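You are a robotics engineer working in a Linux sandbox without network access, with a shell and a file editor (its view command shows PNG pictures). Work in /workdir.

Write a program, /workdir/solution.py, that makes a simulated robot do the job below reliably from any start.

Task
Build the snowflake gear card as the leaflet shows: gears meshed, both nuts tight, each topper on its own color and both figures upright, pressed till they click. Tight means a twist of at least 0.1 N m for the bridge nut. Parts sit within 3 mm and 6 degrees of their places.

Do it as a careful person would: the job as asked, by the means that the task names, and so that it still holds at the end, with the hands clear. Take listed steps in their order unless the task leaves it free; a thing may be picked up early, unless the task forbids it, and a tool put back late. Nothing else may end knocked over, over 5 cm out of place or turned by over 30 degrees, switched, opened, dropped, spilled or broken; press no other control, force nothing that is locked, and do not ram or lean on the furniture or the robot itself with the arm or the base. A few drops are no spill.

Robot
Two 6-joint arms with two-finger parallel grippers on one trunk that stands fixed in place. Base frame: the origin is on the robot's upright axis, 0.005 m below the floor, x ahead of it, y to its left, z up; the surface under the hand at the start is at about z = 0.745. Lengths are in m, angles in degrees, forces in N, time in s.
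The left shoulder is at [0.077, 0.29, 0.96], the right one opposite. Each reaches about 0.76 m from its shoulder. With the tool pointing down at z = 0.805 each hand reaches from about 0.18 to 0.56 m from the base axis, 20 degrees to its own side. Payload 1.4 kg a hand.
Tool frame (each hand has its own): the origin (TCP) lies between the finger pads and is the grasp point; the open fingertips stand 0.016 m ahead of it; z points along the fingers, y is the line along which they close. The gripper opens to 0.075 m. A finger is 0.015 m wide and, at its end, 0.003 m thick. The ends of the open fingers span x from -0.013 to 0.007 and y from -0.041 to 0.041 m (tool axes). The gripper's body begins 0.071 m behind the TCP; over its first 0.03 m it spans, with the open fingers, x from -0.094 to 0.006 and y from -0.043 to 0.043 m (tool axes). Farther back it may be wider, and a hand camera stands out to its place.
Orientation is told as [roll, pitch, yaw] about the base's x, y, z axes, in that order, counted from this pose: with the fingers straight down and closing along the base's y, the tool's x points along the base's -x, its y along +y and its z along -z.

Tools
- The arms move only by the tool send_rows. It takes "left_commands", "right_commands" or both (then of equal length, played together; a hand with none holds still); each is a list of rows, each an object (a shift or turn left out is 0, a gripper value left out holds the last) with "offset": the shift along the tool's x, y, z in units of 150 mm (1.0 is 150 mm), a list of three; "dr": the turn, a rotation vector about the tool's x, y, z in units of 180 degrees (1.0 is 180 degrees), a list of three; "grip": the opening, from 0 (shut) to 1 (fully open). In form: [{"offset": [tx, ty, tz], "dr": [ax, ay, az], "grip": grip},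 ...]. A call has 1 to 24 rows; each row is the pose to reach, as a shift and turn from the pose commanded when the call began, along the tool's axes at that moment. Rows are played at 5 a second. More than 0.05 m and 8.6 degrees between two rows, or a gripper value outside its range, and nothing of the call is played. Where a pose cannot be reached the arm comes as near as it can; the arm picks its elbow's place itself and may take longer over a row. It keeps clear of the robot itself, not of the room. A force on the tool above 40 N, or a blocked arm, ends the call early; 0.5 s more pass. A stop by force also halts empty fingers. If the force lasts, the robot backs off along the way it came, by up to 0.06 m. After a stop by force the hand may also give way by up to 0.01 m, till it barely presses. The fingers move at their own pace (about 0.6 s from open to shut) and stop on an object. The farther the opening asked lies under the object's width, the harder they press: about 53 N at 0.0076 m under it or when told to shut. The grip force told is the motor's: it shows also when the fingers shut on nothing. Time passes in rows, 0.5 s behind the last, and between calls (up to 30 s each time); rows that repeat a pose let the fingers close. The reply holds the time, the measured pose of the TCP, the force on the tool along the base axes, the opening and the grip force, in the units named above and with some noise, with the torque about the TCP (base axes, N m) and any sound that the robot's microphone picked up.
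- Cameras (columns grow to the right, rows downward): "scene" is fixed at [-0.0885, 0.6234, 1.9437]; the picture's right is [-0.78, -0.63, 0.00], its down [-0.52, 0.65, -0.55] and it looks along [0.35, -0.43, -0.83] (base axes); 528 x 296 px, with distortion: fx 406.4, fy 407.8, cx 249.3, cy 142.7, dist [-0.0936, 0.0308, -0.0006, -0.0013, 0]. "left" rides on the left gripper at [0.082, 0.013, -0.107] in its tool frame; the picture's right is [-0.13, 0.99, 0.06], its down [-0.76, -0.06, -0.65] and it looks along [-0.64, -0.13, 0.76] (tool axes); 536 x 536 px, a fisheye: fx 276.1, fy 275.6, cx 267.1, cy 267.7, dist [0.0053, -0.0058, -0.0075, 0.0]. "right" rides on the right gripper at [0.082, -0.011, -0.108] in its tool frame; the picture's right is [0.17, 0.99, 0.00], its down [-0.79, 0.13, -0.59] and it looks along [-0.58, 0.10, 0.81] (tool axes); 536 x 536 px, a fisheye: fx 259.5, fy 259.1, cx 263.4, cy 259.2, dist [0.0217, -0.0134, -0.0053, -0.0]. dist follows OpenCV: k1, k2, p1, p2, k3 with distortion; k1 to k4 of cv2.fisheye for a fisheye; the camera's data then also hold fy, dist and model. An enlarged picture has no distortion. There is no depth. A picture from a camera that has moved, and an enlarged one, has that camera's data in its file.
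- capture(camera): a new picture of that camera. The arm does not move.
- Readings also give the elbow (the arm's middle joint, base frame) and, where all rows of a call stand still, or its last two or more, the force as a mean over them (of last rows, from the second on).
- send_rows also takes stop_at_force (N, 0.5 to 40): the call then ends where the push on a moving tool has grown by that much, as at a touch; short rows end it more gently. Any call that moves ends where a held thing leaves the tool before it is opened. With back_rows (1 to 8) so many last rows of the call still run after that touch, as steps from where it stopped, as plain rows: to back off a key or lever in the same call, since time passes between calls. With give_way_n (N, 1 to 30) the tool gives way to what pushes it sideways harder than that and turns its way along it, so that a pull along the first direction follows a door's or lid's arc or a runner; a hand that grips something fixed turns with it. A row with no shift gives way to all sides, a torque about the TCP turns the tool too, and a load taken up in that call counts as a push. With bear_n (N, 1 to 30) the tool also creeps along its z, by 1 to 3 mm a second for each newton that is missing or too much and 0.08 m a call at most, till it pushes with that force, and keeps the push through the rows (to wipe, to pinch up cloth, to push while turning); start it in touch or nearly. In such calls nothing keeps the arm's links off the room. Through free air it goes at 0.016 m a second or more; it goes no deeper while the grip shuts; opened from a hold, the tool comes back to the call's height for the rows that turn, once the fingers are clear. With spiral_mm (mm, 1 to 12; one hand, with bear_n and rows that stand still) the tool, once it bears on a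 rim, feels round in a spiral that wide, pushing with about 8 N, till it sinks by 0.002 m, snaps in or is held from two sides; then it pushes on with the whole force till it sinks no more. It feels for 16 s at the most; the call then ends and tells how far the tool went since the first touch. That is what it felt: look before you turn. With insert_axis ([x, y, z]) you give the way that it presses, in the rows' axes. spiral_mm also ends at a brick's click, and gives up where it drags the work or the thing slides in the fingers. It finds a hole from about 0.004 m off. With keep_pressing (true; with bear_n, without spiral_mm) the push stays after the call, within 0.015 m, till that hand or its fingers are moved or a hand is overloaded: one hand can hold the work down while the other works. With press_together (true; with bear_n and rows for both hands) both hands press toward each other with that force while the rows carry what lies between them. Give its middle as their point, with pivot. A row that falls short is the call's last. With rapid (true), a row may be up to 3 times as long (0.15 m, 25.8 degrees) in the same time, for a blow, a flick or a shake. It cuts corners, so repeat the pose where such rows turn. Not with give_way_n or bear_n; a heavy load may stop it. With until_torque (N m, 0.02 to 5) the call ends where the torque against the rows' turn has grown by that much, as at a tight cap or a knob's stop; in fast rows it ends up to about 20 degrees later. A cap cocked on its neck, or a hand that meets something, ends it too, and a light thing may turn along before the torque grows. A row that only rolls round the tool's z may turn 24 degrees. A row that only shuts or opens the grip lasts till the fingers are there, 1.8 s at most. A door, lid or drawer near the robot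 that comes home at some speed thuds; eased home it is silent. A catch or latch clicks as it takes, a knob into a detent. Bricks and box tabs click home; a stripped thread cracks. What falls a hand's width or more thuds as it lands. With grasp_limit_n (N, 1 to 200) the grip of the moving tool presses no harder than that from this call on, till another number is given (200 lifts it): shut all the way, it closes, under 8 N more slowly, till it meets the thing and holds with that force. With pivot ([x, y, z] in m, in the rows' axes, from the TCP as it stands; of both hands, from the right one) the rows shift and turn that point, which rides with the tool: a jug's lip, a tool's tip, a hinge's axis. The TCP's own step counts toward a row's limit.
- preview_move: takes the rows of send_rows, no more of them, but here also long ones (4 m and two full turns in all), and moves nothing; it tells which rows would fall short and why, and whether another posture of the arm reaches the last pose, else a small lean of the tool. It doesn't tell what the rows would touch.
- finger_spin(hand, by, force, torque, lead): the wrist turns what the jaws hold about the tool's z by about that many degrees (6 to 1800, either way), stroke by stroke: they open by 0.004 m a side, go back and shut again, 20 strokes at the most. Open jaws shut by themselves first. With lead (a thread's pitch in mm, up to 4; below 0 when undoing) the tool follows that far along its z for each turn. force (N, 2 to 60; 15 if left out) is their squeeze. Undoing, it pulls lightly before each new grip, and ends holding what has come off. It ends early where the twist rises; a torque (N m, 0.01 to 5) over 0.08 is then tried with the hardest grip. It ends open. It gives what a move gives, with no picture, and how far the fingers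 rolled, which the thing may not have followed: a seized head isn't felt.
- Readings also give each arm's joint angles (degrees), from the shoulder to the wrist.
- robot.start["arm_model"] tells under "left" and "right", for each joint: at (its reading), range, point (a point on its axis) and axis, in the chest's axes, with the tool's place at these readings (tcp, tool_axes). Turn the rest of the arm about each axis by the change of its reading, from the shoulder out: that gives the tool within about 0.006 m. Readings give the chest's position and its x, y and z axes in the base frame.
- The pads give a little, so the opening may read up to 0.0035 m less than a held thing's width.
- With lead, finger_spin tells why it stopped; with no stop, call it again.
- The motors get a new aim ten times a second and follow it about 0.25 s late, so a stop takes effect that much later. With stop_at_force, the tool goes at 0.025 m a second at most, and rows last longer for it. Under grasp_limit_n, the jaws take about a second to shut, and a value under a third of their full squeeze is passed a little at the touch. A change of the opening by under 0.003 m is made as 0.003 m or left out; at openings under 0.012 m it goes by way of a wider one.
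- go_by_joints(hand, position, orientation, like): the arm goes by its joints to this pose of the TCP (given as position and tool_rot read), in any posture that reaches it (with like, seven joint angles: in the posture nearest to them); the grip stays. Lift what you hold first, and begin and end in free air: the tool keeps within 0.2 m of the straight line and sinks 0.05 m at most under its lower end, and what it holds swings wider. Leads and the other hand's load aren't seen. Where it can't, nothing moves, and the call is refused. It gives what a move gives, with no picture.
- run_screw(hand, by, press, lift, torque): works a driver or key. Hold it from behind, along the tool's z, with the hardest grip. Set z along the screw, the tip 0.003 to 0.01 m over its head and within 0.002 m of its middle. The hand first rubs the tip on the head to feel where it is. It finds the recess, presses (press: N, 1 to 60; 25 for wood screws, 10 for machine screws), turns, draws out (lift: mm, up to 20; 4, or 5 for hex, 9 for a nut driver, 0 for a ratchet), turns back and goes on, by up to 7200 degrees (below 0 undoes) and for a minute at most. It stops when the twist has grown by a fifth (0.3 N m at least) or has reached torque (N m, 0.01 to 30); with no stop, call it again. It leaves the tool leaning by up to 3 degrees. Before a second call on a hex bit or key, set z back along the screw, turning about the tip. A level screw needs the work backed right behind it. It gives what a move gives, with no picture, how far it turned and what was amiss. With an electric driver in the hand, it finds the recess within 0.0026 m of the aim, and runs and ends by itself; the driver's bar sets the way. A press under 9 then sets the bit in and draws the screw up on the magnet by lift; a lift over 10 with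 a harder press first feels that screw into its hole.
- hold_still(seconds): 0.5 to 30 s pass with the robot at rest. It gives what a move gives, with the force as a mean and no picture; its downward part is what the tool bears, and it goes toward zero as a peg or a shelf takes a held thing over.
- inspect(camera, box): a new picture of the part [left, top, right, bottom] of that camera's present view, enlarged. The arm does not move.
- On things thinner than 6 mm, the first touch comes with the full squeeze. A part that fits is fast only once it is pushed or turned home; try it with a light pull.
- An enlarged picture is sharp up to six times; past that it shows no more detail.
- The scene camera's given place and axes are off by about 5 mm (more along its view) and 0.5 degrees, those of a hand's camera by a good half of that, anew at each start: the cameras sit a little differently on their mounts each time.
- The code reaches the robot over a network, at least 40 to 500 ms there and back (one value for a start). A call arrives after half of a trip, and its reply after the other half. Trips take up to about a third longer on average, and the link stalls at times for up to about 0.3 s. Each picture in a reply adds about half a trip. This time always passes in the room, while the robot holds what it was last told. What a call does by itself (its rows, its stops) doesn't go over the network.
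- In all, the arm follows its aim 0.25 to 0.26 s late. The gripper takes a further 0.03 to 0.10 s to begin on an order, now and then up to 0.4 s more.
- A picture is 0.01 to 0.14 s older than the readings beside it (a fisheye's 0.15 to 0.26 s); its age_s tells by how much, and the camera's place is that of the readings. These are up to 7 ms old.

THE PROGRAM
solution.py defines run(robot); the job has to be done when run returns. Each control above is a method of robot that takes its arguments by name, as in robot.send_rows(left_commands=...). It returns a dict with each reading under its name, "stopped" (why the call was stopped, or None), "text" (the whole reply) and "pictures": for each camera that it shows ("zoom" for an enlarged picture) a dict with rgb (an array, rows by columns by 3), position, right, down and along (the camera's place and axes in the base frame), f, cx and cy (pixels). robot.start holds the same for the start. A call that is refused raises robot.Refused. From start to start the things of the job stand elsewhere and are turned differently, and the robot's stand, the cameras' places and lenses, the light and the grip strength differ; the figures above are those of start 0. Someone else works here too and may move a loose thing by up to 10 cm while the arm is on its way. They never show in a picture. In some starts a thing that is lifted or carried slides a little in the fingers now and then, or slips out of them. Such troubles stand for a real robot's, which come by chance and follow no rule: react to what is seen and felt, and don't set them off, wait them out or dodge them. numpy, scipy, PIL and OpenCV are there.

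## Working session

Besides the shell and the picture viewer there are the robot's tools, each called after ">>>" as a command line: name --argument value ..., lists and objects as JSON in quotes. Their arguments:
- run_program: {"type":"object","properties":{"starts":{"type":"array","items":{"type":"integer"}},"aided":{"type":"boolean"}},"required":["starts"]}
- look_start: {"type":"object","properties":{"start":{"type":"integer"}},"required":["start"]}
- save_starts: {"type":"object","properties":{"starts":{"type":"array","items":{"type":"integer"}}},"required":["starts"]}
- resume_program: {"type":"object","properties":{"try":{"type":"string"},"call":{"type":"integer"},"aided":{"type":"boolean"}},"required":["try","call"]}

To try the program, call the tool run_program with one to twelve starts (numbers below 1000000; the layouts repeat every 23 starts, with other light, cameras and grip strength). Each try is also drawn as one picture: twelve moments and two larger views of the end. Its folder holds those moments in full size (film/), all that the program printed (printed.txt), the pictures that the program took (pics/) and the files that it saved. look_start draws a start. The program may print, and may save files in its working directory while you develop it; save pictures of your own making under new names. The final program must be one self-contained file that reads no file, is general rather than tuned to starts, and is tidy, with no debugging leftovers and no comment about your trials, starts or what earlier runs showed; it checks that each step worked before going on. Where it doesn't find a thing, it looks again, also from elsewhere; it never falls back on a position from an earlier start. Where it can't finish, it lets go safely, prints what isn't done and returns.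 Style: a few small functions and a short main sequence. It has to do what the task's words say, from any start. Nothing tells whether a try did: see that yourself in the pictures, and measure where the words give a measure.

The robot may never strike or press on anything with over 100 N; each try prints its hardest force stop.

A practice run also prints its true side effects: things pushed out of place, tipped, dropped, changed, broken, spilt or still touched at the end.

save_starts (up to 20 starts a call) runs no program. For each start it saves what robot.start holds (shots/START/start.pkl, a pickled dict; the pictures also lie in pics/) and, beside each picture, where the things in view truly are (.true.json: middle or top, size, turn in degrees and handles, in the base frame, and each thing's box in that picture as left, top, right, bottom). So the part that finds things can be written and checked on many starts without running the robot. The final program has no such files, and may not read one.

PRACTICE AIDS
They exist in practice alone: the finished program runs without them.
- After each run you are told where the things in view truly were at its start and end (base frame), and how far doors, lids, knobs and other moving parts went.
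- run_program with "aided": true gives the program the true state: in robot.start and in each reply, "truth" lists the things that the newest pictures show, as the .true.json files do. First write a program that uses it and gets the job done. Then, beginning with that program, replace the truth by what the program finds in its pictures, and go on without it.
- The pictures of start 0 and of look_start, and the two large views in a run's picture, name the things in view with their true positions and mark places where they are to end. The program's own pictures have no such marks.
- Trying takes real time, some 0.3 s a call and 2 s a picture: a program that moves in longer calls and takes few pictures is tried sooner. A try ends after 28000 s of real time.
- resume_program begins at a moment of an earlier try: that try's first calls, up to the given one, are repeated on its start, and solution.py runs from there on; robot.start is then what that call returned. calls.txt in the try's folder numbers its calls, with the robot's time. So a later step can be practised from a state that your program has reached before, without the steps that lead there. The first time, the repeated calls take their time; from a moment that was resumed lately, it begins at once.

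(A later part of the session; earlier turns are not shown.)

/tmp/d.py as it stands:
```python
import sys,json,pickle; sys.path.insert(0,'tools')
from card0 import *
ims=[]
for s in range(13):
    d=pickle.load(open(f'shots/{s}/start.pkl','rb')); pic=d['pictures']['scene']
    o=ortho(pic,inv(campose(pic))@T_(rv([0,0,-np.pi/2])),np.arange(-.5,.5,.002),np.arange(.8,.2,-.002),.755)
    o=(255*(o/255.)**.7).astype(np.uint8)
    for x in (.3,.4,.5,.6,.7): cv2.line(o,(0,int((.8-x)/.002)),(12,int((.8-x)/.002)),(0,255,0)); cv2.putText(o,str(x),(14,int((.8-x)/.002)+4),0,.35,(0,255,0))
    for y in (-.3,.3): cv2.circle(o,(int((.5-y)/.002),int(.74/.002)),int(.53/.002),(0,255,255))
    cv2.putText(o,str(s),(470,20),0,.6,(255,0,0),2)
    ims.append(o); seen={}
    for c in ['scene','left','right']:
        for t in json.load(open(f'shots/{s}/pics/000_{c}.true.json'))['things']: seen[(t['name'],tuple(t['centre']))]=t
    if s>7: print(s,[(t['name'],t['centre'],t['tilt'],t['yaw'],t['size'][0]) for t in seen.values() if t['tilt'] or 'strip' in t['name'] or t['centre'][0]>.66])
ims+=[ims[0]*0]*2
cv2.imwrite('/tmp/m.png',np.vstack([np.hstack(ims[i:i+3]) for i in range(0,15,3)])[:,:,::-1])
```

```bash
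cd /workdir && cat src/g_handle.py src/h_main.py
```

```text
# ---------------------------------------------------------------- handling parts

def track(bench, arm, part, least=.55):
    """Corrects a part's pose by a close look. Tells whether it was there."""
    kind, unit, before = part.kind, bench.unit, part.pose
    plane = before @ frame(kind.mark * unit)
    shot = arm.look() if kind is STRIP else arm.zoom(plane[:3, 3], kind.radius * unit + 14)
    fits = [fit(shot, kind, inv(shot.pose) @ before, unit, reaches + (8, 5, 3, 2), (4, 4, 3, .06, .06, .1))
            for reaches in ((), (16, 12), (32, 24, 16, 12))]
    fits = [(shot.pose @ seen, share) for seen, share in fits]
    if max(share for _, share in fits) < kind.bars[1] + .12:
        fits += [settle(shot, kind, pose, unit) for on in (plane, frame(plane[:3, 3])) for _, _, pose in leads(shot, [kind], on, 50, unit)[:2]
                 if same_place(part, Part(kind, pose), unit)]
    pose, share = max(fits, key=lambda found: found[1])
    LOG("  track %.2f %d" % (share, len(fits)), (pose - before)[:3, 3], rotvec(inv(before) @ pose) / DEG, "tilt %.1f" % (tilt(pose) / DEG))
    SHOW(shot, kind, inv(shot.pose) @ pose)
    if share < least:
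        return False
    turned = yaw(inv(before) @ pose)
    part.pose = pose @ frame(turn=Z * ((kind.period and wrap(turned, kind.period)) - turned))
    return True


class Load:
    """A part in a hand. `held` is its pose in the hand, `seat` the pose that it is meant for on the card."""

    def __init__(self, bench, arm, part, held, seat):
        self.bench, self.arm, self.part, self.held, self.seat = bench, arm, part, held, seat

    def hand(self, height=0, turn=0, aside=0j):
        """Where the hand is when the part is that far off its seat."""
        return self.bench.card @ frame((aside.real, aside.imag, height)) @ self.seat @ frame(turn=Z * turn) @ inv(self.held)

    def offset(self):
        """How far the part is off its seat: height, turn, aside."""
        pose = inv(self.bench.card) @ self.arm.pose @ self.held
        x, y, z = (pose - self.seat)[:3, 3]
        return z, yaw(inv(self.seat) @ pose), x + 1j * y

    def move(self, steps, **options):
        """Moves the part through offsets from its seat."""
        self.arm.follow([self.arm.solve(self.hand(*step)) for step in steps], **options)
        LOG("   at", np.array([self.offset()[2].real, self.offset()[2].imag, self.offset()[0]]), self.arm.twist)

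    def look(self):
        """Sees how the part sits in the hand."""
        self.part.pose = self.arm.pose @ self.held
        if self.arm.width < 5 or not track(self.bench, self.arm, self.part, .33):
            raise Trouble("the part is not in the hand as it should be")
        self.held = inv(self.arm.pose) @ self.part.pose
        LOG("  seen", (inv(self.bench.card) @ self.part.pose - self.seat)[:3, 3], rotvec(inv(self.bench.card @ self.seat) @ self.part.pose) / DEG)

    def carry(self, height):
        """Carries the part to that height over its seat, turned the way that suits the arm best."""
        bench, kind = self.bench, self.part.kind
        step = 5 * DEG if kind in (SPACER, NUT, TOPPER) else kind.period
        seats = self.seat @ np.array([frame(turn=Z * angle) for angle in np.arange(0, 2 * np.pi - .01, step)])
        costs = awkwardness(bench, self.arm, bench.card @ seats @ inv(self.held), self.part)
        LOG("  carry %.1f" % costs.min())
        if costs.min() == np.inf:
            raise Trouble("the part's place is out of reach")
        self.seat = seats[costs.argmin()]
        bench.travel(self.arm, self.hand(height), load=apply(self.held, kind.edges[::4, :3] * (1, 1, 0) * bench.unit))

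    def let_go(self):
        """Opens the hand and lifts it. Tells whether the part stayed on its seat."""
        self.part.pose, self.bench.load = self.arm.pose @ self.held, None
        self.arm.grip(self.arm.width + 2 * PLAY + 2)
        seen = track(self.bench, self.arm, self.part)
        off = inv(self.bench.card @ self.seat) @ self.part.pose
        LOG("  FREE", seen, off[:3, 3], rotvec(off) / DEG)
        self.arm.lift(40)
        return seen and norm(off[:3, 3]) < 3 and tilt(off) < 5 * DEG


def sight(bench, arm, part):
    """Looks at a loose part, and forgets it if it is no longer there."""
    if not track(bench, arm, part):
        bench.loose.remove(part)
        raise Trouble("the part is not where it was")


def examine(bench, part):
    arm = bench.nearest_arm(part.pose[:3, 3])
    bench.overlook(arm, part.pose[:3, 3], 210, lean=10 * DEG, ahead=15 * DEG)
    sight(bench, arm, part)


def pick(bench, part, goal):
    """Takes a part in a way that suits its goal, and lifts it."""
    cost, arm, grip, width = best_grip(bench, part, goal)
    LOG("PICK", part.kind.name, part.colour, "%.1f" % cost, arm.name, "lean %.0f" % (np.arcsin(-grip[2, 0]) / DEG), part.pose[:3, 3])
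    if cost == np.inf:
        raise Trouble("the part cannot be taken")
    above, opening = (part.kind.height - part.kind.holds[0, 2]) * bench.unit + 9, width + 2 * PLAY
    opening += 2 * np.clip(bench.clearance(apply(part.pose @ grip, hand_points(arm, opening + 8)), part) - 1, 0, 4)
    bench.travel(arm, raised(part.pose @ grip, above + 14), opening=opening + 20)
    sight(bench, arm, part)
    arm.glide(raised(part.pose @ grip, above), opening=opening)
    bias = np.zeros(3)
    for _ in range(4):
        miss = arm.lower(part.pose @ grip, above, bias)
        if norm(miss / (2.5, 2.5, 1.5)) < 1:
            break
        bias -= .6 * miss
    arm.grip(0)
    LOG("  gripped %.1f of %.1f" % (arm.width, width), (arm.pose - part.pose @ grip)[:3, 3])
    bench.load = Load(bench, arm, part, inv(arm.pose) @ part.pose, inv(bench.card) @ goal)
    arm.lift(30)
    bench.load.look()
    return bench.load


def put_down(load):
    """Sets a held part down at a free place."""
    load.carry(25)
    with contextlib.suppress(Trouble):
        load.look()
    load.arm.lower(load.hand(), 25, -2.5 * Z)
    load.let_go()


def relay(bench, part, place):
    if place is None:
        raise Trouble("there is no way to move the " + part.kind.name)
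    put_down(pick(bench, part, place))


def set_aside(bench, part):
    examine(bench, part)
    relay(bench, part, best_stop(bench, part)[1])


def seek(bench, kind, colour, goal):
    """The loose part of a kind and colour nearest to a goal. If none is known: looks again, also under the strip."""
    for turn in (50, -50, 0, None):
        if parts := [part for part in bench.loose if part.kind is kind and part.colour == colour]:
            return min(parts, key=lambda part: norm((part.pose - goal)[:3, 3]))
        if turn is None:
            return None
        for strip in [part for part in bench.loose if part.kind is STRIP and not turn]:
            set_aside(bench, strip)
        survey(bench, turn * DEG)


def clear_the_way(bench, part, goal):
    """Moves what hems a part in, or the part itself, till one grip will take it to its goal."""
    for _ in range(5):
        examine(bench, part)
        if covers := [other for room, other in neighbours(bench, part, range(2, 25, 2)) if room < -1]:
            set_aside(bench, covers[0])
            continue
        direct = best_grip(bench, part, goal)[0]
        detour, stop = best_stop(bench, part, goal) if direct > 11 else (np.inf, None)
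        LOG("WAY", part.kind.name, "%.1f %.1f" % (direct, detour))
        close = [other for room, other in neighbours(bench, part, [0]) if room < 30]
        if close and min(direct, detour) > TIGHT_SPOT:
            set_aside(bench, close[0])
        elif detour + 4 < direct:
            relay(bench, part, stop)
        else:
            return


def slide_on(load):
    """Lowers a part over its pin. Where it is held up, rubs it about, and tries anew a little to the side."""
    kind, bias, rub = load.part.kind, 0j, np.arange(1, 23) / 22
    height, foot = kind.slide * load.bench.unit
    twist = kind.period / 2 if kind in GEARS else 1 * DEG if kind is STRIP else 3 * DEG
    for attempt in range(12):
        aim, top = .35 * attempt ** .5 * np.exp(2.4j * attempt), height + 6
        load.arm.glide(load.hand(top, 0, aim + bias), 5)
        load.bench.find_card(load.arm)
        load.look()
        load.move([(top + (foot - 1.5 - top) * share, 0, aim + bias) for share in np.r_[0, 0, eased(int((top - foot) / 2) + 3)]])
        height, _, aside = load.offset()
        if height > foot + 1.5:
            sweeps = 4 * np.sin(4 * np.pi * rub) * np.exp(1j * (np.pi * rub + attempt))
            load.move(zip(itertools.repeat(height - 5), twist * np.sin(2 * np.pi * rub), aim + sweeps))
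        height, bias = load.offset()[0], .7 * bias + .4 * (aim - aside)
        if height < foot + 1.5:
            LOG("  ON after", attempt)
            return
    raise Trouble("the part does not go on")


def press_home(load):
    """Presses a part harder and harder till it clicks. Tells whether it did."""
    arm, clicks = load.arm, load.arm.clicks
    for force in (8, 15, 22, 28, 34, 40):
        with contextlib.suppress(Stopped):
            arm.press(force)
        LOG("   press", force, arm.clicks - clicks)
        if arm.clicks > clicks:
            break
    arm.press(0)
    return arm.clicks > clicks


def clear_hands(bench):
    """Opens the hands where they are, lifts them and parks them."""
    for arm in bench.arms:
        with contextlib.suppress(Trouble):
            arm.press(0)
            arm.grip(arm.width + 2 * PLAY + 2)
            arm.lift(40 * (arm.pose[2, 3] < 850))
    for arm in bench.arms:
        with contextlib.suppress(Trouble):
            bench.park(arm)
    bench.load = bench.working = None


def recover(bench):
    """After a mishap: puts down what is still held, clears the hands and finds the card again."""
    if (load := bench.load) and load.arm.width > 3 and load.part in bench.loose:
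        with contextlib.suppress(Trouble):
            places = free_places(bench, load.part)
            costs = awkwardness(bench, load.arm, places @ inv(load.held), load.part)
            load.seat = inv(bench.card) @ places[costs.argmin()]
            put_down(load)
    clear_hands(bench)
    for arm in bench.arms:
        with contextlib.suppress(Trouble):
            bench.travel(arm, overview_pose(arm), opening=75)
            return bench.find_card(arm)


# ---------------------------------------------------------------- tightening a nut

HOLDING_FORCE = 14    # N on the card
SEATING_TWIST = .13   # N m at which a stroke ends
TIGHT_TWIST = .2      # N m beyond the joints' friction


def hold_card(bench, arm, swept):
    pose = holding_pose(bench, arm, swept)
    bench.travel(arm, raised(bench.card @ pose, 40), opening=0)
    bench.find_card(arm)
    arm.lower(bench.card @ pose, 40, -Z)
    arm.press(HOLDING_FORCE)


def nut_height(load):
    """How high the nut between the open fingers stands over its seat."""
    bench, arm = load.bench, load.arm
    bench.find_card(arm)
    pose = bench.card @ bench.built[load.part]
    shot = arm.zoom(apply(pose, Z * 8), 26)
    seen, share = max((fit(shot, NUT, inv(shot.pose) @ pose, bench.unit, reaches + (8, 5, 3, 2), (.1, .1, 2, 1e-3, 1e-3, 1e-4))
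                       for reaches in ((), (16, 12), (32, 24, 16, 12))), key=lambda found: found[1])
    height = (inv(bench.card @ load.seat) @ shot.pose @ seen)[2, 3]
    LOG("  nut %.2f" % share, (inv(bench.card @ load.seat) @ shot.pose @ seen)[:3, 3], pose[:2, 3])
    if share < .4:
        SHOW(shot, NUT, seen)
        raise Trouble("the nut is not on its stud")
    bench.built[load.part] = raised(load.seat, height)
    return height


def pull_tight(load, span, friction):
    """Turns a seated nut on in small steps, as far as the stroke goes. Tells whether the twist was reached."""
    load.arm.partner.press(HOLDING_FORCE)
    height, turn, aside = load.offset()
    turn = wrap(turn + span / 2) - span / 2
    for angle in np.arange(turn, max(-span, turn - 36 * DEG), -3 * DEG):
        load.move([(height, angle, aside)])
        if load.arm.twist - friction > TIGHT_TWIST:
            return True
    return False


def run_down(load, span):
    """Turns a nut stroke by stroke till it is tight."""
    bench, arm, frictions = load.bench, load.arm, [.05]
    home, opening, shares = bench.card @ load.seat, arm.width, np.linspace(0, 1, round(span / HEADINGS[1]) + 1)
    for _ in range(int(12 * 2 * np.pi / span)):
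        height = nut_height(load)
        homeward = np.clip((inv(bench.card) @ home - load.seat)[:2, 3], -4, 4) @ (1, 1j)
        load.move([(height,)])
        arm.grip(0)
        options = {"rapid": True} if height > 2 else {"until_torque": SEATING_TWIST}
        try:
            load.move([(height - share, -span * share, homeward * share) for share in shares[1:]], **options)
            frictions.append(arm.twist)
        except Stopped:
            if pull_tight(load, span, np.median(frictions)):
                arm.grip(opening)
                return nut_height(load) < 1.5
        arm.grip(opening)
        turn = wrap(load.offset()[1] + span / 2) - span / 2
        load.move([(height, turn * share) for share in shares[-2::-1]], rapid=True)
    return False


# ---------------------------------------------------------------- the leaflet's steps

def fit_part(bench, kind, spot, height=0, turn=0, colour=None):
    """Fetches a part and puts it on its pin at a spot of the card."""
    seat = frame(np.array([*spot, height]) * bench.unit, Z * turn)
    if any(part.kind is kind and norm((place - seat)[:2, 3]) < 5 for part, place in bench.built.items()):
        return
    part = seek(bench, kind, colour, bench.card @ seat)
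    if part is None:
        raise LookupError("it is nowhere to be seen")
    clear_the_way(bench, part, bench.card @ seat)
    load = pick(bench, part, bench.card @ seat)
    load.carry(kind.slide[0] * bench.unit + 20)
    bench.find_card(load.arm)
    load.look()
    slide_on(load)
    if kind in (TOPPER, MAN, MUG) and not press_home(load):
        raise Trouble("the part does not click")
    if kind in (TOPPER, MAN, MUG, NUT):
        bench.add(part, raised(load.seat, kind.slide[1] * bench.unit * (kind is NUT)))
        load.let_go()
    elif load.let_go():
        bench.add(part, inv(bench.card) @ part.pose)
    else:
        raise Trouble("the part does not sit right")


def fit_gear(bench, n):
    """Puts gear n on its pin, turned so that its teeth fall into the gaps of the one before."""
    turn = 0
    for part, seat in bench.built.items():
        if n and part.kind is GEARS[n - 1]:
            line = np.arctan2(*np.subtract(PINS[n], PINS[n - 1])[::-1])
            turn = line + np.pi + (np.pi + (line - yaw(seat)) * TEETH[n - 1]) / TEETH[n]
    fit_part(bench, GEARS[n], PINS[n], turn=turn)


def tighten(bench, side):
    """Screws the nut on one side down, while the other hand holds the card."""
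    arm = bench.arms[side]
    nut = next(part for part, seat in bench.built.items() if part.kind is NUT and seat[0, 3] * arm.side < 0)
    grip, span = widest_stroke(bench, arm, nut)
    seat = raised(bench.built[nut], NUT_SEAT * bench.unit - bench.built[nut][2, 3])
    load, opening = Load(bench, arm, nut, inv(grip), seat), NUT.holds[0, 4] * bench.unit + 13
    swept = np.vstack([apply(load.hand(0, turn), hand_points(arm, opening)) for turn in np.linspace(0, -span, 13)])
    hold_card(bench, arm.partner, swept)
    bench.swing(arm, raised(nut.pose @ grip, 30), opening=opening)
    bench.find_card(arm)
    arm.lower(nut.pose @ grip, 30)
    if not run_down(load, span):
        raise Trouble("the nut does not come tight on the strip")
    clear_hands(bench)


def leaflet_steps():
    """Each step's name, its function and that function's arguments."""
    sides = list(enumerate(["left", "right"]))
    return [*[(colour + " gear", fit_gear, n) for n, colour in enumerate(COLOURS)],
            *[(side + " spacer", fit_part, SPACER, STUDS[n]) for n, side in sides],
            ("bridge strip", fit_part, STRIP, np.mean(STUDS, 0), SPACER.height),
            *[step for n, side in sides for step in ((side + " nut", fit_part, NUT, STUDS[n], NUT_SEAT),
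                                                     (f"tightening the {side} nut", tighten, n))],
            *[(COLOURS[n] + " topper", fit_part, TOPPER, PINS[n], TOPPER_SEAT, 0, COLOURS[n]) for n in reversed(range(6))],
            ("gingerbread man", fit_part, MAN, PEGS[0]),
            ("mug", fit_part, MUG, PEGS[1])]


def persist(bench, tries, step, *arguments):
    """Does a step; after a mishap, tidies up and does it again."""
    for bench.mishaps in range(tries):
        try:
            return step(bench, *arguments)
        except Trouble:
            LOG("TROUBLE", bench.mishaps, TRACE())
            recover(bench)
            if bench.mishaps == tries - 1:
                raise


def run(robot):
    bench, to_do = Bench(robot), leaflet_steps()
    try:
        persist(bench, 3, calibrate)
        survey(bench)
        while to_do:
            persist(bench, 8, *to_do[0][1:])
            to_do.pop(0)
        print("The card is built.")
    except (Trouble, LookupError) as trouble:
        print(f"Stopped: {trouble}. Not done: {', '.join(step[0] for step in to_do)}.")
    finally:
        clear_hands(bench)
```

```bash
cd /workdir && cat tools/dev.py tools/ed.py tools/tr.sh tools/lg.sh; ls tools runs; df -h /workdir | tail -1
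```

```text
import sys,pickle,glob,types,cv2,time,traceback,numpy as np
cv2.setNumThreads(1)
np.set_printoptions(suppress=True,linewidth=220,precision=2)
def source(): return ''.join(open(f).read() for f in sorted(glob.glob('/workdir/src/[a-z]_*.py'))).rstrip()+'\n'
def load(path=None):
    if path is None:
        import os; path='/tmp/lib_%d.py'%os.getpid(); open(path,'w').write(source())
    m=types.ModuleType('lib'); sys.modules['lib']=m; m.LOG=m.SHOW=m.TRACK=m.TRACE=lambda *a,**k:None; exec(compile(open(path).read(),path,'exec'),m.__dict__); return m
def pack(r):
    r=dict(r)
    if r.get('pictures'): r['pictures']={k:dict(p,rgb=cv2.imencode('.png',p['rgb'],[cv2.IMWRITE_PNG_COMPRESSION,1])[1].tobytes()) for k,p in r['pictures'].items()}
    return r
def unpack(r):
    r=dict(r)
    if r.get('pictures'): r['pictures']={k:dict(p,rgb=cv2.imdecode(np.frombuffer(p['rgb'],np.uint8),1)) for k,p in r['pictures'].items()}
    return r
class Rec:
    def __init__(s,robot):
        s.robot=robot; s.start=robot.start; s.Refused=robot.Refused; s.f=open('rec.pkl','wb'); s.n=0; s.tag=None; s.t=0
        pickle.dump(('start',{},pack(robot.start),None),s.f); s.out=open('log.txt','w')
    def log(s,*a): print('%d|%.0f'%(s.n,s.t),*a,file=s.out,flush=True)
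    def __getattr__(s,name):
        def call(**kw):
            s.n+=1
            try: r=getattr(s.robot,name)(**kw)
            except s.Refused as e:
                pickle.dump((name,kw,{'refused':str(e)},s.tag),s.f); s.log('REFUSED',name,e); raise
            s.t=r.get('time_s',s.t)
            pickle.dump((name,kw,pack(r),s.tag),s.f); s.f.flush()
            if name not in('preview_move','capture','inspect'):
                for l in r['text'].split('\n'):
                    if not l.startswith(('left_','right_','time_s','chest','left joints allow','right joints allow')): s.log('TEXT',l)
            return r
        return call
def records(run):
    f=open(f'/workdir/runs/{run}/rec.pkl','rb')
    while 1:
        try: yield pickle.load(f)
        except (EOFError,pickle.UnpicklingError): return
class Fake:
    class Refused(Exception): pass
    def __init__(s,start): s.start=unpack(start)
def shots(L,run,want=lambda tag:True):
    """yield (n, tag, arm, shot or None, reply)"""
    it=records(run); robot=Fake(next(it)[2]); arms={h:L.Arm(robot,h) for h in('left','right')}
    for n,(name,kw,r,tag) in enumerate(it,1):
        h=kw.get('camera') or kw.get('hand') or ('left' if 'left_commands' in kw else 'right')
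        if h not in arms: continue
        a=arms[h]
        if h+'_position' in r: a.read(r)
        if r.get('pictures') and want(tag): yield n,tag,a,a.shot(list(unpack(r)['pictures'].values())[0]),r
def draw(L,shot,shape,pose,unit,img=None,s=2,col=(0,255,0),mask=True):
    if img is None: img=cv2.resize(shot.rgb,None,fx=s,fy=s,interpolation=cv2.INTER_CUBIC)
    S=shape.seen_from(np.linalg.inv(pose)[:3,3]/unit); px=shot.project(L.apply(pose,S[:,:3]*unit))
    for p in px[shot.shows(L.apply(pose,S[:,:3]*unit))|(not mask)]: cv2.circle(img,tuple(int(v) for v in np.clip((p+.5)*s-.5,-1e4,1e4)*8),6,col,-1,cv2.LINE_AA,3)
    return img
def sheet(ims,cols,path='/tmp/m.png',size=None):
    ims=[np.clip(i,0,255).astype(np.uint8) for i in ims]
    if size: ims=[cv2.resize(i,(size,int(size*i.shape[0]/i.shape[1])),interpolation=cv2.INTER_AREA) for i in ims]
    h=max(i.shape[0] for i in ims); w=max(i.shape[1] for i in ims); M=np.zeros((h*((len(ims)+cols-1)//cols),w*cols,3),np.uint8)
    for k,i in enumerate(ims): M[k//cols*h:k//cols*h+i.shape[0],k%cols*w:k%cols*w+i.shape[1]]=i if i.ndim==3 else i[...,None]
    cv2.imwrite(path,M[...,::-1])
def text(img,t,y=14,sc=.5):
    img=np.ascontiguousarray(img); cv2.putText(img,str(t),(2,y),0,sc,(0,0,0),3,cv2.LINE_AA); cv2.putText(img,str(t),(2,y),0,sc,(255,255,0),1,cv2.LINE_AA); return img
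def calshots(L,run,want):
    cal=pickle.load(open(f'/workdir/runs/{run}/cal.pkl','rb')); out=[]
    for n,tag,a,shot,r in shots(L,run,want):
        setcal(a,cal); out.append((tag,shot,r.get('truth')))
    return cal,out
def setcal(a,cal):
    for k,v in zip(('errors','mount','drift','fade'),cal['arms'][a.name]): setattr(a,k,v)
def getcal(arms): return {a.name:(a.errors,a.mount,a.drift,a.fade) for a in arms}
def truth(st):
    import json; out=[]
    ls=[json.load(open(f)) for f in glob.glob(f'/workdir/shots/{st}/pics/*.true.json')]
    ls+=[r.get('truth') or [] for _,_,r,_ in records(f'014_start{st}')]
    for l in ls:
        if isinstance(l,dict): l=l.get('things') or l.get('truth') or []
        for t in l:
            if 'centre' in t and not any(o['name']==t['name'] and np.linalg.norm(np.subtract(o['centre'],t['centre']))<.004 for o in out): out.append(t)
    return out
def kindname(n): return next((k for k in('topper','spacer','nut','strip','mug') if k in n),'gingerbread man' if 'ginger' in n else n)
def bench(L,st,robot=None):
    run=f'014_start{st}'; cal=pickle.load(open(f'/workdir/runs/{run}/cal.pkl','rb'))
    B=L.Bench(robot or Fake(next(records(run))[2])); B.card=cal['card']; B.unit=cal['unit']
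    for a in B.arms: setcal(a,cal)
    B.board,B.leaflet,P=pickle.load(open(f'/workdir/runs/{run}/map.pkl','rb')); K={k.name:k for k in L.KINDS}
    for n,pose,m,t in P:
        p=L.Part(K[n],pose@L.frame(L.X*2.6*B.unit*(n=='mug'))); p.merit,p.tint=m,t; B.loose.append(p)
    return B
def setup(robot):
    import os
    L=load(); R=Rec(robot); L.LOG=R.log; os.makedirs('show',exist_ok=True); R.st=int(os.getcwd().split('start')[-1].split('_')[0]); R.unit=None
    def SHOW(shot,kind,T):
        im=draw(L,shot,kind,T,R.B.unit,s=1)[::-1,::-1]; cv2.imwrite('show/%04d.jpg'%R.n,text(im,f'{R.n} {kind.name}',20,.7)[...,::-1])
    L.SHOW=SHOW
    return L,R
def save_state(R,B,extra=None):
    P=lambda p:(p.kind.name,{k:v for k,v in p.__dict__.items() if k!='kind'})
    pickle.dump(dict(st=R.st,n=R.n,card=B.card,loose=[P(p) for p in B.loose],built=[(P(p),s) for p,s in B.built.items()],working=B.arms.index(B.working),extra=extra,
        arms=[{k:getattr(a,k) for k in('q','aim','slack','width')} for a in B.arms]),open('state_%d.pkl'%R.n,'wb')); R.log('STATE',R.n)
def load_state(L,R,path):
    S=pickle.load(open(path,'rb')); B=bench(L,S['st']); R.start=B.robot.start; B.robot=R; R.n=S['n']; K={k.name:k for k in L.KINDS}
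    def P(x): p=L.Part(K[x[0]],None); p.__dict__.update(x[1]); return p
    for a,d in zip(B.arms,S['arms']): a.robot=R; a.__dict__.update(d)
    B.card=S['card']; B.loose=[P(x) for x in S['loose']]; B.built={P(x):s for x,s in S['built']}; B.working=B.arms[S['working']]; R.B=B
    return B,S['extra']
def pics(L,st,run,first=0):
    """calibrated shots of a (resumed) run by call number"""
    B=bench(L,st); arms={a.name:a for a in B.arms}; out={}; it=records(run); next(it)
    for n,(name,kw,r,tag) in enumerate(it,first+1):
        h=kw.get('camera') or kw.get('hand') or ('left' if 'left_commands' in kw else 'right')
        if h not in arms: continue
        if h+'_position' in r: arms[h].read(r)
        if r.get('pictures'): out[n]=arms[h].shot(list(unpack(r)['pictures'].values())[0]); out[n].truth=r.get('truth')
    return B,out

# ---- full runs
def dump(R,B,step):
    P=lambda p:(p.kind.name,{k:v for k,v in p.__dict__.items() if k!='kind'})
    pickle.dump(dict(st=R.st,n=R.n,step=step,start=pack(B.robot.start),bench={k:v for k,v in B.__dict__.items() if k not in('robot','arms','working','loose','built','load')},loose=[P(p) for p in B.loose],built=[(P(p),s) for p,s in B.built.items()],
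        working=B.working and B.working.name,arms=[{k:v for k,v in a.__dict__.items() if k not in('robot','partner')} for a in B.arms]),open('state_%d.pkl'%R.n,'wb'))
def undump(L,path,R=None):
    S=pickle.load(open(path,'rb')); F=Fake(S['start']); B=L.Bench(F); K={k.name:k for k in L.KINDS}
    if R: R.start=F.start; R.n=S['n']; R.B=B; B.robot=R
    def P(x): p=L.Part(K[x[0]],None); p.__dict__.update(x[1]); return p
    for a,d in zip(B.arms,S['arms']): a.robot=B.robot; a.__dict__.update(d)
    B.__dict__.update(S['bench']); B.loose=[P(x) for x in S['loose']]; B.built={P(x):s for x,s in S['built']}; B.working=next((a for a in B.arms if a.name==S['working']),None)
    return B,S['step']
def full(robot,state=None,upto=None,patch=None):
    L,R=setup(robot); L.TRACE=lambda:' < '.join('%s:%d'%(f.name,f.lineno) for f in traceback.extract_tb(sys.exc_info()[2])[::-1])+' '+str(sys.exc_info()[1])
    open('lib.py','w').write(source()); tf=open('follow.pkl','wb'); cur={}
    def TRACK(arm,path=None,lead=None):
        if path is not None: cur.update(q0=arm.q,aim0=arm.aim,path=np.array(path),lead=lead)
        else: pickle.dump(dict(cur,n=R.n,arm=arm.name,q=arm.q,aim=arm.aim,by=[f.name for f in traceback.extract_stack()[-5:-2]]),tf); tf.flush()
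    L.TRACK=TRACK; steps=L.leaflet_steps(); first=0; persist=L.persist
    if state:
        B,first=undump(L,state,R); L.calibrate=lambda b:None; survey=L.survey
        def skip(b): L.survey=survey
        L.survey=skip
    else: R.B=B=L.Bench(R)
    L.Bench=lambda r:B; L.leaflet_steps=lambda:steps[first:upto]; k=[first]
    def P(bench,tries,step,*a):
        if step is not L.calibrate: dump(R,B,k[0]); R.log('=== STEP',k[0],steps[k[0]][0],'cpu %.0f'%time.process_time()); k[0]+=1
        return persist(bench,tries,step,*a)
    L.persist=P
    if patch: patch(L,R,B)
    try: L.run(R)
    except Exception: R.log(traceback.format_exc()); print(traceback.format_exc()[-600:])
    R.log('END')
def replay(L,run,ns=None,first=0):
    """yield (n, bench at the step's start with the arms of call n, shot)"""
    states={int(f.split('_')[-1][:-4]):f for f in glob.glob(f'/workdir/runs/{run}/state_*.pkl')}; B=None; it=records(run); next(it)
    if first: B,_=undump(L,states[first])
    for n,(name,kw,r,tag) in enumerate(it,first+1):
        if B:
            for a in B.arms:
                if a.name+'_position' in r: a.read(r)
            if r.get('pictures') and (ns is None or n in ns):
                s=next(a for a in B.arms if a.name==kw['camera']).shot(list(unpack(r)['pictures'].values())[0]); s.truth=r.get('truth'); yield n,B,s
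        if n in states: B,_=undump(L,states[n])
        if ns is not None and n>max(ns,default=0): return
def loglines(run): return [(int(l.split('|')[0]),l.split(' ',1)[1].strip()) for l in open(f'/workdir/runs/{run}/log.txt') if l[0].isdigit() and ' ' in l]
def sub(p,a,b):
    p='/workdir/'+p; s=open(p).read(); assert s.count(a)==1,(p,a,s.count(a)); open(p,'w').write(s.replace(a,b))
def cut(p,a,b,new):
    p='/workdir/'+p; s=open(p).read(); i=s.index(a); j=s.index(b,i) if b else len(s); open(p,'w').write(s[:i]+new+s[j:])
A,B,C,D,E,F,G,H='src/a_core.py','src/b_vision.py','src/c_kit.py','src/d_calib.py','src/e_bench.py','src/f_plan.py','src/g_handle.py','src/h_main.py'
#!/bin/bash
# troubles of a batch
for r in $(ls -d /workdir/runs/$1_start* | sort -V); do echo "## $(basename $r) $(stat -c %y $r/log.txt | cut -c12-16)"; awk '/=== STEP/{s=$4" "$5" "$6" "$7} /TROUBLE|Traceback|REFUSED|Error|TEXT (stopped|heard)/ && !/torque grew|heard: snap$/{print "["s"]",$0}' $r/log.txt | sed -E 's/ < persist:[0-9]+//; s/:[0-9]+//g; s/; the commanded pose is now the measured one//; s/ cpu\]/]/' | cut -c1-${W:-170} | head -${N:-6}; done
#!/bin/bash
awk -F'|' -v a=$2 -v b=$3 '$1>=a && $1<=b' /workdir/runs/$1/log.txt | grep -vE "${4:-NOTHING}" | sed -E 's/\|[0-9]+//; s/  */ /g; s/\[ /[/g; s/ \]/]/g; s/ < persist:[0-9]+//; s/:[0-9]+//g; s/; the commanded pose is now the measured one//' | cut -c1-${W:-150}
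runs:
014_start0
014_start1
014_start10
014_start11
014_start12
014_start2
014_start3
014_start4
014_start5
014_start6
014_start7
014_start8
014_start9
015_start5
016_start12
017_start12
018_start12
019_start12
020_start12
021_start12
023_start12
024_start12
025_start12
026_start12
027_start12
028_start12
029_start12
030_start12
031_start12
032_start0
032_start1
032_start10
032_start11
032_start2
032_start3
032_start4
032_start5
032_start6
032_start7
032_start8
032_start9

tools:
__pycache__
card0.py
dev.py
ed.py
kin.py
last.sh
lg.sh
mock.py
mont.py
param.py
rep.py
show.py
tr.sh
vis0.py
/dev/vda        252G  4.4G   77G   6% /
```

```bash
cd /workdir && grep -n "=== STEP" runs/032_start5/log.txt | cut -c1-80; W=140 tools/lg.sh 032_start5 850 930 | head -90
```

```text
3:108|191 === STEP 0 red gear cpu 29
23:128|242 === STEP 1 green gear cpu 30
43:148|274 === STEP 2 yellow gear cpu 31
69:173|318 === STEP 3 blue gear cpu 32
90:193|347 === STEP 4 pink gear cpu 33
116:218|384 === STEP 5 teal gear cpu 35
137:240|428 === STEP 6 left spacer cpu 36
157:262|464 === STEP 7 right spacer cpu 37
177:283|500 === STEP 8 bridge strip cpu 39
197:302|530 === STEP 9 left nut cpu 43
219:325|577 === STEP 10 tightening the left nut cpu 44
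297:444|772 === STEP 11 right nut cpu 47
317:463|799 === STEP 12 tightening the right nut cpu 49
403:602|1049 === STEP 13 teal topper cpu 53
426:625|1084 === STEP 14 pink topper cpu 54
448:646|1114 === STEP 15 blue topper cpu 55
472:669|1150 === STEP 16 yellow topper cpu 56
495:692|1186 === STEP 17 green topper cpu 57
517:713|1216 === STEP 18 red topper cpu 58
549:745|1270 === STEP 19 gingerbread man cpu 59
571:768|1309 === STEP 20 mug cpu 61
```

```bash
cd /workdir && cat tools/mock.py; cat /tmp/p2.py; cat /tmp/fr3.py; cat tools/show.py
```

```text
"""kinematic stand-in for the robot: only catches Python errors and counts rows"""
import sys; sys.path.insert(0,'/workdir/tools')
from dev import *
L=load(); from lib import *
def go(st,fail=0):
    B=bench(L,st); F=B.robot; A={a.name:a for a in B.arms}; cmd={h:a.chain(a.aim,False) for h,a in A.items()}; q={h:a.q for h,a in A.items()}; w={h:.075 for h in A}; S=dict(t=0,n=0,h=7.,tw=0); rng=np.random.default_rng(st); out=[]
    def reply(stop=None):
        r=dict(text='heard: snap',stopped=stop); S['n']+=1; S['t']+=.9
        for h,a in A.items():
            T=a.chain(q[h],False); r.update({h+'_position':T[:3,3]/1000,h+'_tool_rot':Rotation.from_matrix((T@frame(turn=Y*np.pi))[:3,:3]).as_euler('xyz',degrees=True),h+'_gripper_width':max(w[h],.011),h+'_torque':[0,0,S['tw']]})
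        return r
    def send_rows(until_torque=None,rapid=False,**kw):
        for h,a in A.items():
            o=cmd[h]
            for row in kw.get(h+'_commands',[])[:5 if until_torque and S['h']<1 else 99]:
                T=o@frame(np.multiply(row['offset'],150),np.multiply(row['dr'],np.pi)); d=inv(cmd[h])@T; k=3 if rapid else 1; assert norm(d[:3,3])<50*k and norm(rotvec(d))<8.6*DEG*k
                cmd[h]=T; aim=a.joints(T)+L.SAG; q[h]=np.clip(q[h],aim-L.FRICTION,aim+L.FRICTION); w[h]=row.get('grip',w[h]/.075)*.075; S['t']+=.2
        if until_torque and S['h']<1: S['tw']=.4; return reply('the torque grew')
        return reply('a held thing left' if rng.random()<fail/10 else None)
    def go_by_joints(hand,position,orientation): cmd[hand]=A[hand].read_pose({hand+'_position':position,hand+'_tool_rot':orientation}); q[hand]=A[hand].joints(cmd[hand]); return reply()
    F.send_rows,F.go_by_joints=send_rows,go_by_joints
    def nh(load):
        if S['tw']: S['tw'],S['h']=0,7.; return .5
        S['h']-=.5; return S['h']
    all_=list(B.loose)
    def sv(b,turn=0): b.loose=[p for p in all_ if p not in b.built]
    L.track=lambda *a,**k:rng.random()>=fail; B.see_card=lambda arm:rng.random()>=fail/3; L.nut_height=nh; L.calibrate=lambda b:[a.resync(a.solve(parking_pose(a))) for a in b.arms]; L.survey=sv; keep=L.Bench; L.Bench=lambda r:B
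    L.TRACE=lambda:str(sys.exc_info()[1]); L.LOG=lambda *a:a[0]=='TROUBLE' and out.append(a[2][:24])
    try: L.run(F)
    finally: L.Bench=keep
    print(st,S,out)
for s in sys.argv[2:]: go(int(s),float(sys.argv[1]))
import sys; sys.path.insert(0,'/workdir/tools')
from dev import *
L=load(); from lib import *
for st in map(int,sys.argv[1:]):
    B=bench(L,st); u=B.unit; t0=time.time(); o=[]; L.LOG=lambda *a:o.append(' '.join(map(str,a)))
    def fp(bench,kind,spot,height=0,turn=0,colour=None):
        seat=frame(np.array([*spot,height])*u,Z*turn); goal=B.card@seat
        ps=[p for p in B.loose if p.kind is kind and p.colour==colour]
        if not ps: o.append('MISSING '+kind.name); return
        p=seek(B,kind,colour,goal); cov=[q.kind.name for r,q in neighbours(B,p,range(2,25,2)) if r<-1]
        c,a,g,w=best_grip(B,p,goal); t=time.time(); d,stop=best_stop(B,p,goal) if c>11 else (np.inf,None)
        if c>7 or cov: o.append('%s%s %.0f %s%d'%(colour or '',kind.name,c,a.name[0],round(np.arcsin(-g[2,0])/DEG))+(' relay %.0f (%.0fs) from %s'%(d,time.time()-t,p.pose[:2,3].round()) if c>11 else '')+(' UNDER %s'%cov if cov else ''))
        B.add(p,seat)
    L.fit_part=fp
    for name,f,*args in leaflet_steps():
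        if f is tighten:
            arm=B.arms[args[0]]; nut=list(B.built)[-1]
            try:
                g,span=widest_stroke(B,arm,nut); holding_pose(B,arm.partner,np.vstack([apply(nut.pose@frame(turn=Z*t)@g,hand_points(arm,37)) for t in np.linspace(0,-span,13)]))
            except Trouble as e: o.append(str(e))
        else: f(B,*args)
    print(st,B.card[:2,3].round(),'%.0fs'%(time.time()-t0),' | '.join(o).replace(' PLAN',''),flush=True)
import sys; sys.path.insert(0,'/tmp')
from fr import *
rows=[]
for st in range(12):
    run=f'032_start{st}'; B,_=undump(L,sorted(glob.glob(f'/workdir/runs/{run}/state_*.pkl'))[0]); A={a.name:a for a in B.arms}
    for f in follows(run):
        if f['by'][-2:] in(['pick','lower'],['lift','glide'],['tighten','lower']) and f['n']<760:
            a=A[f['arm']]; J=a.chain(f['q'])[1]; rows.append(dict(st=st,arm=a.name,J=J,q=f['q'],tr=f['aim']-f['q'],lead=f['lead'],lev=a.error_terms(f['q'],a.slack)[1],by=f['by'][-1],err=J@(f['q']-f['path'][-1]),mv=f['path'][-1]-f['path'][0]))
pickle.dump(rows,open('/tmp/fr.pkl','wb'))
rows=[r for r in rows if norm(r['err'][:3])<7]
for by in('lower','glide'):
    E=np.array([r['err'][:3] for r in rows if r['by']==by]); print(by,len(E),'now',E.mean(0),E.std(0))
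W=np.array([1,1,1,150,150,150])
def design(r):
    cols=[]
    for j in(1,2,3):
        for v in(r['lead'][j],r['lead'][j]*abs(r['lev'][j]),1,r['lev'][j]): cols.append(r['J'][:,j]*v*DEG)
    for j in(0,4,5): cols.append(r['J'][:,j]*r['lead'][j]*DEG)
    return np.array(cols).T
def solve(rows):
    A=np.vstack([design(r)*W[:,None] for r in rows]); b=np.concatenate([r['J']@r['tr']*W for r in rows]); x=np.linalg.lstsq(A,b,rcond=None)[0]; return x,(A@x-b).reshape(-1,6)
x,res=solve(rows); print(x[:12].reshape(3,4),x[12:]); print('lever range',np.percentile([r['lev'][1:4] for r in rows],[5,50,95],axis=0))
for by in('lower','glide'): print(by,res[[r['by']==by for r in rows]].std(0))
for st in range(12):
  o=[]
  for arm in('left','right'):
    R=[r for r in rows if r['st']==st and r['arm']==arm]
    if len(R)<8: continue
    A=np.vstack([np.array([r['J'][:,j]*r['lead'][j]*DEG for j in(1,2)]+[r['J'][:,j]*DEG for j in(1,2)]).T*W[:,None] for r in R]); b=np.concatenate([(r['J']@r['tr']-design(r)@x)*W for r in R]); y=np.linalg.lstsq(A,b,rcond=None)[0]
    o.append(f"{len(R)} {y} {(A@y-b).reshape(-1,6).std(0)[:3]}")
  print(st,*o)
import sys,glob; sys.path.insert(0,'/workdir/tools')
from dev import *
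# show.py size run:lo:hi ...
size=int(sys.argv[1]); F=[]
for a in sys.argv[2:]:
    run,lo,hi=a.split(':'); F+=[(run,f) for f in sorted(glob.glob(f'/workdir/runs/{run}/show/*.jpg')) if int(lo)<=int(f[-8:-4])<=int(hi)]
sheet([text(cv2.imread(f)[...,::-1],r[9:],45,.7) for r,f in F],min(len(F),1800//size),size=size); print(len(F))
```

```bash
cd /workdir && W=130 tools/lg.sh 032_start5 602 646; echo; W=130 tools/lg.sh 032_start5 713 800
```

```text
602 === STEP 13 teal topper cpu 53
605 track 0.89 3 [0.55 -1.3 -2.98] [-0.7 -1.2 -0.31] tilt 1.2
605 WAY topper 6.2 inf
605 PICK topper teal 6.2 right lean 40 [708.3 -290.22 733.94]
607 track 0.83 3 [0.53 -0.74 -0.66] [0.02 -0.53 -0.21] tilt 0.8
609 lower 17 [0.34 -0.57 2.32] bias [0. 0. 0.]
610 lower 17 [-0.17 0.33 0.77] bias [-0.2 0.34 -1.39]
611 gripped 24.4 of 26.3 [-0.16 0.52 0.48]
613 track 0.88 3 [-0.12 1.05 -0.55] [-0.65 0.25 0.16] tilt 1.3
613 seen [192.03 217.76 -6.31] [-1.41 -0.08 86.84]
613 carry 0.2
615 card 0.68 [-2.33 -0.15 1.04] tilt 0.1
616 track 0.90 3 [0.33 0.26 -0.06] [0.12 -0.59 0.11] tilt 0.7
616 seen [0.64 2.21 24.89] [0.12 -0.65 0.35]
618 card 0.69 [-0.09 -0.31 -0.46] tilt 0.1
619 track 0.88 3 [-0.06 -0.03 0.01] [0.03 0.06 0.04] tilt 0.3
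619 seen [-0.3 0.56 11.85] [-0.03 -0.23 0.15]
620 at [-0.32 0.68 1.4] 0.03
620 ON after 0
621 TEXT heard: snap
621 press 8 1
624 track 0.85 3 [-0.14 -0.1 0.25] [0.14 0.5 0.05] tilt 0.1
624 FREE True [0.77 0.06 0.52] [0.13 0.01 -0.11]
625 === STEP 14 pink topper cpu 54
627 track 0.94 3 [0.94 0.9 2.28] [-0.66 1.72 -0.01] tilt 0.7
627 WAY topper 0.6 inf
627 PICK topper pink 0.6 right lean 10 [403.84 -356.21 743.37]
629 track 0.86 3 [0.23 0.62 -0.24] [0.08 -0.08 0.08] tilt 0.5
631 lower 17 [-0.12 0.12 -0.52] bias [0. 0. 0.]
632 gripped 24.4 of 26.3 [-0.73 0.33 -1.25]
634 track 0.86 3 [0.58 0.7 0.19] [0.81 -0.14 -0.19] tilt 0.5
634 seen [297.25 -99.51 5.64] [0.04 0.57 80.55]
634 carry 0.4
636 card 0.85 [0.18 0.2 0.48] tilt 0.1
637 track 0.88 3 [0.05 0.05 0.05] [-0.12 -0.37 -0.04] tilt 1.0
637 seen [-1.97 0.15 26.61] [0.11 -1.03 -0.49]
639 card 0.84 [-0.07 0.26 0.14] tilt 0.1
640 track 0.87 3 [0.05 0.02 -0.02] [-0.04 -0.06 -0.03] tilt 0.4
640 seen [-1.26 1.28 11.27] [-0.17 -0.52 0.05]
641 at [-1.17 0.7 0.95] -0.04
641 ON after 0
642 TEXT heard: snap
642 press 8 1
645 track 0.84 3 [-0.65 -0.2 0.43] [0.1 0.33 0.08] tilt 0.4
645 FREE True [0.47 0.88 0.43] [0.24 0.13 0.09]
646 === STEP 15 blue topper cpu 55

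713 === STEP 18 red topper cpu 58
715 track 0.93 3 [-2.67 -0.11 2.78] [0.49 1.17 -0.05] tilt 0.7
715 WAY topper 2.9 inf
715 PICK topper red 2.9 right lean 30 [348.68 -324.94 743.35]
717 track 0.78 3 [0.16 0.7 -0.05] [-0.5 -0.38 -0.21] tilt 0.5
719 lower 17 [-0.21 -0.06 -0.48] bias [0. 0. 0.]
720 gripped 24.4 of 26.3 [-0.88 0.05 -1.46]
722 track 0.77 3 [0. -0.18 0.7] [-0.97 1.03 -0.1] tilt 1.8
722 seen [405.9 -155.77 6.78] [-2.14 -0.99 113.82]
722 carry 0.5
725 card 0.83 [0.66 -0.3 -0.27] tilt 0.4
726 track 0.85 3 [0.2 0.18 -0.01] [-0.13 -0.19 0.1] tilt 0.6
726 seen [-1.39 -0.26 24.95] [-0.17 -0.38 -0.15]
728 card 0.77 [1.49 -0.7 -1.83] tilt 0.5
729 track 0.85 3 [-0.27 -0.22 -0.29] [0.05 0.1 -0.08] tilt 0.5
729 seen [-0.39 -0.62 10.82] [0.1 0.24 0.02]
730 at [-1.74 0.62 3.1] -0.04
731 at [-2.6 0.74 2.99] -0.03
733 card 0.68 [-1.33 1.15 3.2] tilt 0.1
734 track 0.86 3 [-0.07 -0.05 0.08] [-0.19 -0.23 0.05] tilt 0.7
734 seen [0.96 -0.39 2.35] [0.2 -0.61 -0.13]
735 at [2.19 0.29 3.] -0.02
736 at [-3.65 4.41 3.77] -0.04
738 card 0.72 [-0.4 -0.07 -0.11] tilt 0.2
739 track 0.84 3 [0.03 0.07 -0.01] [0.91 0.3 0.01] tilt 1.1
739 seen [0.1 -1.19 4.37] [1.14 0.58 0.18]
740 at [-0.97 0.53 2.13] -0.02
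740 ON after 2
741 TEXT heard: snap
741 press 8 1
744 track 0.80 3 [-0.24 -0.17 0.98] [0.58 -0.09 0.07] tilt 0.4
744 FREE True [0.31 0.24 -0.68] [0.39 -0.1 -0.21]
745 === STEP 19 gingerbread man cpu 59
748 track 0.95 3 [0.1 1.11 2.2] [0.3 -0.46 -0.03] tilt 0.1
748 WAY gingerbread man 1.4 inf
748 PICK gingerbread man None 1.4 right lean 15 [475.2 -343.27 744.45]
750 track 0.97 3 [1.62 0.97 -0.21] [0.67 -0.59 -0.2] tilt 0.8
752 lower 16 [1.06 0.72 0.72] bias [0. 0. 0.]
753 gripped 27.6 of 29.3 [1.04 1.11 0.51]
755 track 0.84 5 [1.8 0.45 -0.44] [0.47 -0. -0.27] tilt 1.2
755 seen [417.23 45.17 24.46] [0.37 -1.55 -79.14]
755 carry 0.7
758 card 0.65 [-1.21 0.48 0.03] tilt 0.3
759 track 0.89 3 [0.26 -0.08 -0.27] [-0.04 -0.24 0.03] tilt 0.4
759 seen [-0.78 0.48 26.75] [0.23 0.1 -0.31]
761 card 0.66 [0.79 -0.32 -0.38] tilt 0.8
762 track 0.84 5 [-0.11 -0.01 0.09] [-0.07 -0.02 -0.01] tilt 0.7
762 seen [-2.21 0.98 13.06] [0.91 0.23 -0.1]
763 at [-1.35 -0.39 1.88] -0.04
763 ON after 0
764 TEXT heard: snap
764 press 8 1
767 track 0.84 5 [-0.14 -0.06 0.58] [0.76 -0.37 0.01] tilt 0.3
767 FREE True [-1.39 -0.75 1.26] [0.76 -0.18 0.19]
768 === STEP 20 mug cpu 61
772 track 1.00 3 [5.74 1.58 0.69] [-0.46 -0.02 0.06] tilt 0.3
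772 WAY mug 1.6 inf
772 PICK mug None 1.6 left lean 20 [468.7 337.15 741.71]
774 track 1.00 3 [0.13 -1.05 0.09] [0.06 0.08 0.09] tilt 0.3
776 lower 16 [0.96 0.81 0.84] bias [0. 0. 0.]
777 gripped 37.8 of 40.8 [0.82 0.45 0.41]
779 track 1.00 3 [3.69 -0.74 -0.1] [0.39 -0.03 -8.16] tilt 0.3
779 seen [-424.87 25.35 18.51] [0.67 -0.33 -53.75]
779 carry 0.9
782 card 0.68 [1.53 2.87 0.78] tilt 0.4
783 track 1.00 3 [0.24 0.02 -0.14] [0.12 -0. -0.04] tilt 0.7
783 seen [-1.57 -2. 23.01] [-0.31 0.36 0.34]
785 card 0.69 [-0.21 -0.24 -1.31] tilt 0.1
786 track 1.00 3 [-0.05 -0. 0.04] [0. -0.01 -0.01] tilt 0.4
786 seen [0.72 0.41 15.28] [-0.42 -0.04 -0.05]
787 at [0.35 -0.68 1.99] -0.01
787 ON after 0
788 TEXT heard: snap
788 press 8 1
791 track 0.92 3 [-0.2 0.25 0.15] [-0.04 0.02 0.04] tilt 0.0
791 FREE True [-0.43 -1.56 0.41] [-0.09 0.12 0.07]
800 END
```

```bash
cd /workdir && cat tools/rep.py; for s in 0 1 8 9 10 11; do echo "# $s"; grep -n -B6 -A4 -m1 "heard: snap" runs/032_start$s/log.txt | sed -E 's/^[0-9]+[-:]//; s/\|[0-9]+//; s/  */ /g' | cut -c1-100; done
```

```text
import sys; sys.path.insert(0,'/workdir/tools')
from dev import *
run=sys.argv[1]; h=sys.argv[2]; lo,hi=map(int,sys.argv[3:5]); what=sys.argv[5:]
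for n,(name,kw,r,tag) in enumerate(records(run)):
    if n>hi: break
    if n<lo: continue
    if h+'_position' in r: print(n,name,len(kw.get(h+'_commands',[])),r['time_s'],r[h+'_position'],r[h+'_joint angles'],'w',r[h+'_gripper_width'],r[h+'_grip_force'],'F',r[h+'_wrist_force'],'tz',r[h+'_torque'][2])
    for t in r.get('truth') or []:
        if any(w in t['name'] for w in what): print(n,{k:v for k,v in t.items() if k not in('box','boxes')})
# 0
726 seen [ 2.7 1.61 25.11] [-0.28 0.16 -0.56]
728 card 0.90 [-0.07 -0.52 -0.83] tilt 0.4
729 track 0.86 3 [0.07 0.02 0.11] [ 0.01 -0.03 0.01] tilt 0.4
729 seen [-0.47 0.96 13.38] [-0.19 0.01 0.09]
730 at [-0.47 0.81 1.86] 0.02
730 ON after 0
731 TEXT heard: snap
731 press 8 1
734 track 0.85 3 [-0.06 -0.18 0.7 ] [ 0.21 0.62 -0.04] tilt 0.4
734 FREE True [0.8 0.3 0.49] [ 0.41 0.6 -0.22]
735 === STEP 14 pink topper cpu 63
# 1
618 seen [ 1.24 0.92 22.75] [ 0.04 0.27 -0.5 ]
620 card 0.85 [-0.38 -0.13 -0.02] tilt 0.5
621 track 0.87 3 [-0.02 -0.01 0.01] [ 0.02 0.01 -0. ] tilt 0.2
621 seen [ 0.82 -0.13 10.87] [0.15 0.3 0.06]
622 at [-0.25 0.86 1.26] 0.01
622 ON after 0
623 TEXT heard: snap
623 press 8 1
626 track 0.87 3 [-0.45 -0.18 0.07] [ 0.2 0.88 -0.12] tilt 0.2
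626 FREE True [0.21 0.06 0.17] [ 0.14 0.65 -0.1 ]
627 === STEP 14 pink topper cpu 57
# 8
706 seen [ 2.15 0.34 23.81] [ 0.03 0.4 -0.33]
708 card 0.96 [-0.25 -0. -0.44] tilt 0.2
709 track 0.87 3 [ 0.01 0.03 -0.01] [ 0.09 -0.03 0.03] tilt 0.5
709 seen [-0.4 1.56 12.05] [ 0.09 -0.34 0.02]
710 at [-0.9 -0.3 1.21] 0.08
710 ON after 0
711 TEXT heard: snap
711 press 8 1
714 track 0.84 3 [-0.17 -0.09 0.21] [-0.06 0.83 -0.06] tilt 0.4
714 FREE True [-0.33 0.74 0.2 ] [ 0.06 0.6 -0.09]
715 === STEP 14 pink topper cpu 64
# 9
652 card 0.91 [-0.14 -0.29 -0.12] tilt 0.1
653 track 0.87 3 [ 0.08 0.04 -0.06] [ 0.01 -0.06 -0.02] tilt 0.1
653 seen [ 1.57 1.25 12.05] [-0.12 -0.02 -0.04]
654 at [-0.22 0.81 2.71] 0.05
655 at [-0.61 0.05 0.51] -0.03
655 ON after 0
656 TEXT heard: snap
656 press 8 1
659 track 0.85 3 [-0.35 0.18 0.17] [0.1 0.28 0.03] tilt 0.4
659 FREE True [ 0.03 0.95 -0.11] [0.05 0.34 0.09]
660 === STEP 14 pink topper cpu 55
# 10
970 seen [ 1.52 0.24 28.19] [ 1.28 -0.59 -0.38]
972 card 0.85 [ 0.32 0.25 -0.36] tilt 0.2
973 track 0.97 3 [-0.01 -0.01 0.01] [-0.02 -0.04 -0.03] tilt 0.1
973 seen [-0.45 0.2 11.65] [-0.07 0.23 0.02]
974 at [-0.21 0.59 1.44] 0.05
974 ON after 0
975 TEXT heard: snap
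975 press 8 1
978 track 0.91 3 [-0.14 -0.01 0.35] [-0.44 0.37 -0.03] tilt 0.2
978 FREE True [-0.23 0.21 0.05] [-0.36 0.27 0.03]
979 === STEP 14 pink topper cpu 101
# 11
719 seen [-0.9 1.46 24.32] [ 0.08 0.09 -0.11]
721 card 0.87 [-0.26 -0.46 -0.33] tilt 0.1
722 track 0.88 3 [ 0.07 0.02 -0.06] [ 0.14 -0.04 0.01] tilt 0.7
722 seen [-0.94 1.08 12.12] [ 0.61 -0.14 -0.01]
723 at [-0.72 0.55 0.94] 0.01
723 ON after 0
724 TEXT heard: snap
724 press 8 1
727 track 0.86 3 [ 0.21 -0.28 0.84] [-0.28 0.32 -0. ] tilt 0.4
727 FREE True [0.14 0.14 0.56] [-0.09 0.42 0.02]
728 === STEP 14 pink topper cpu 78
```

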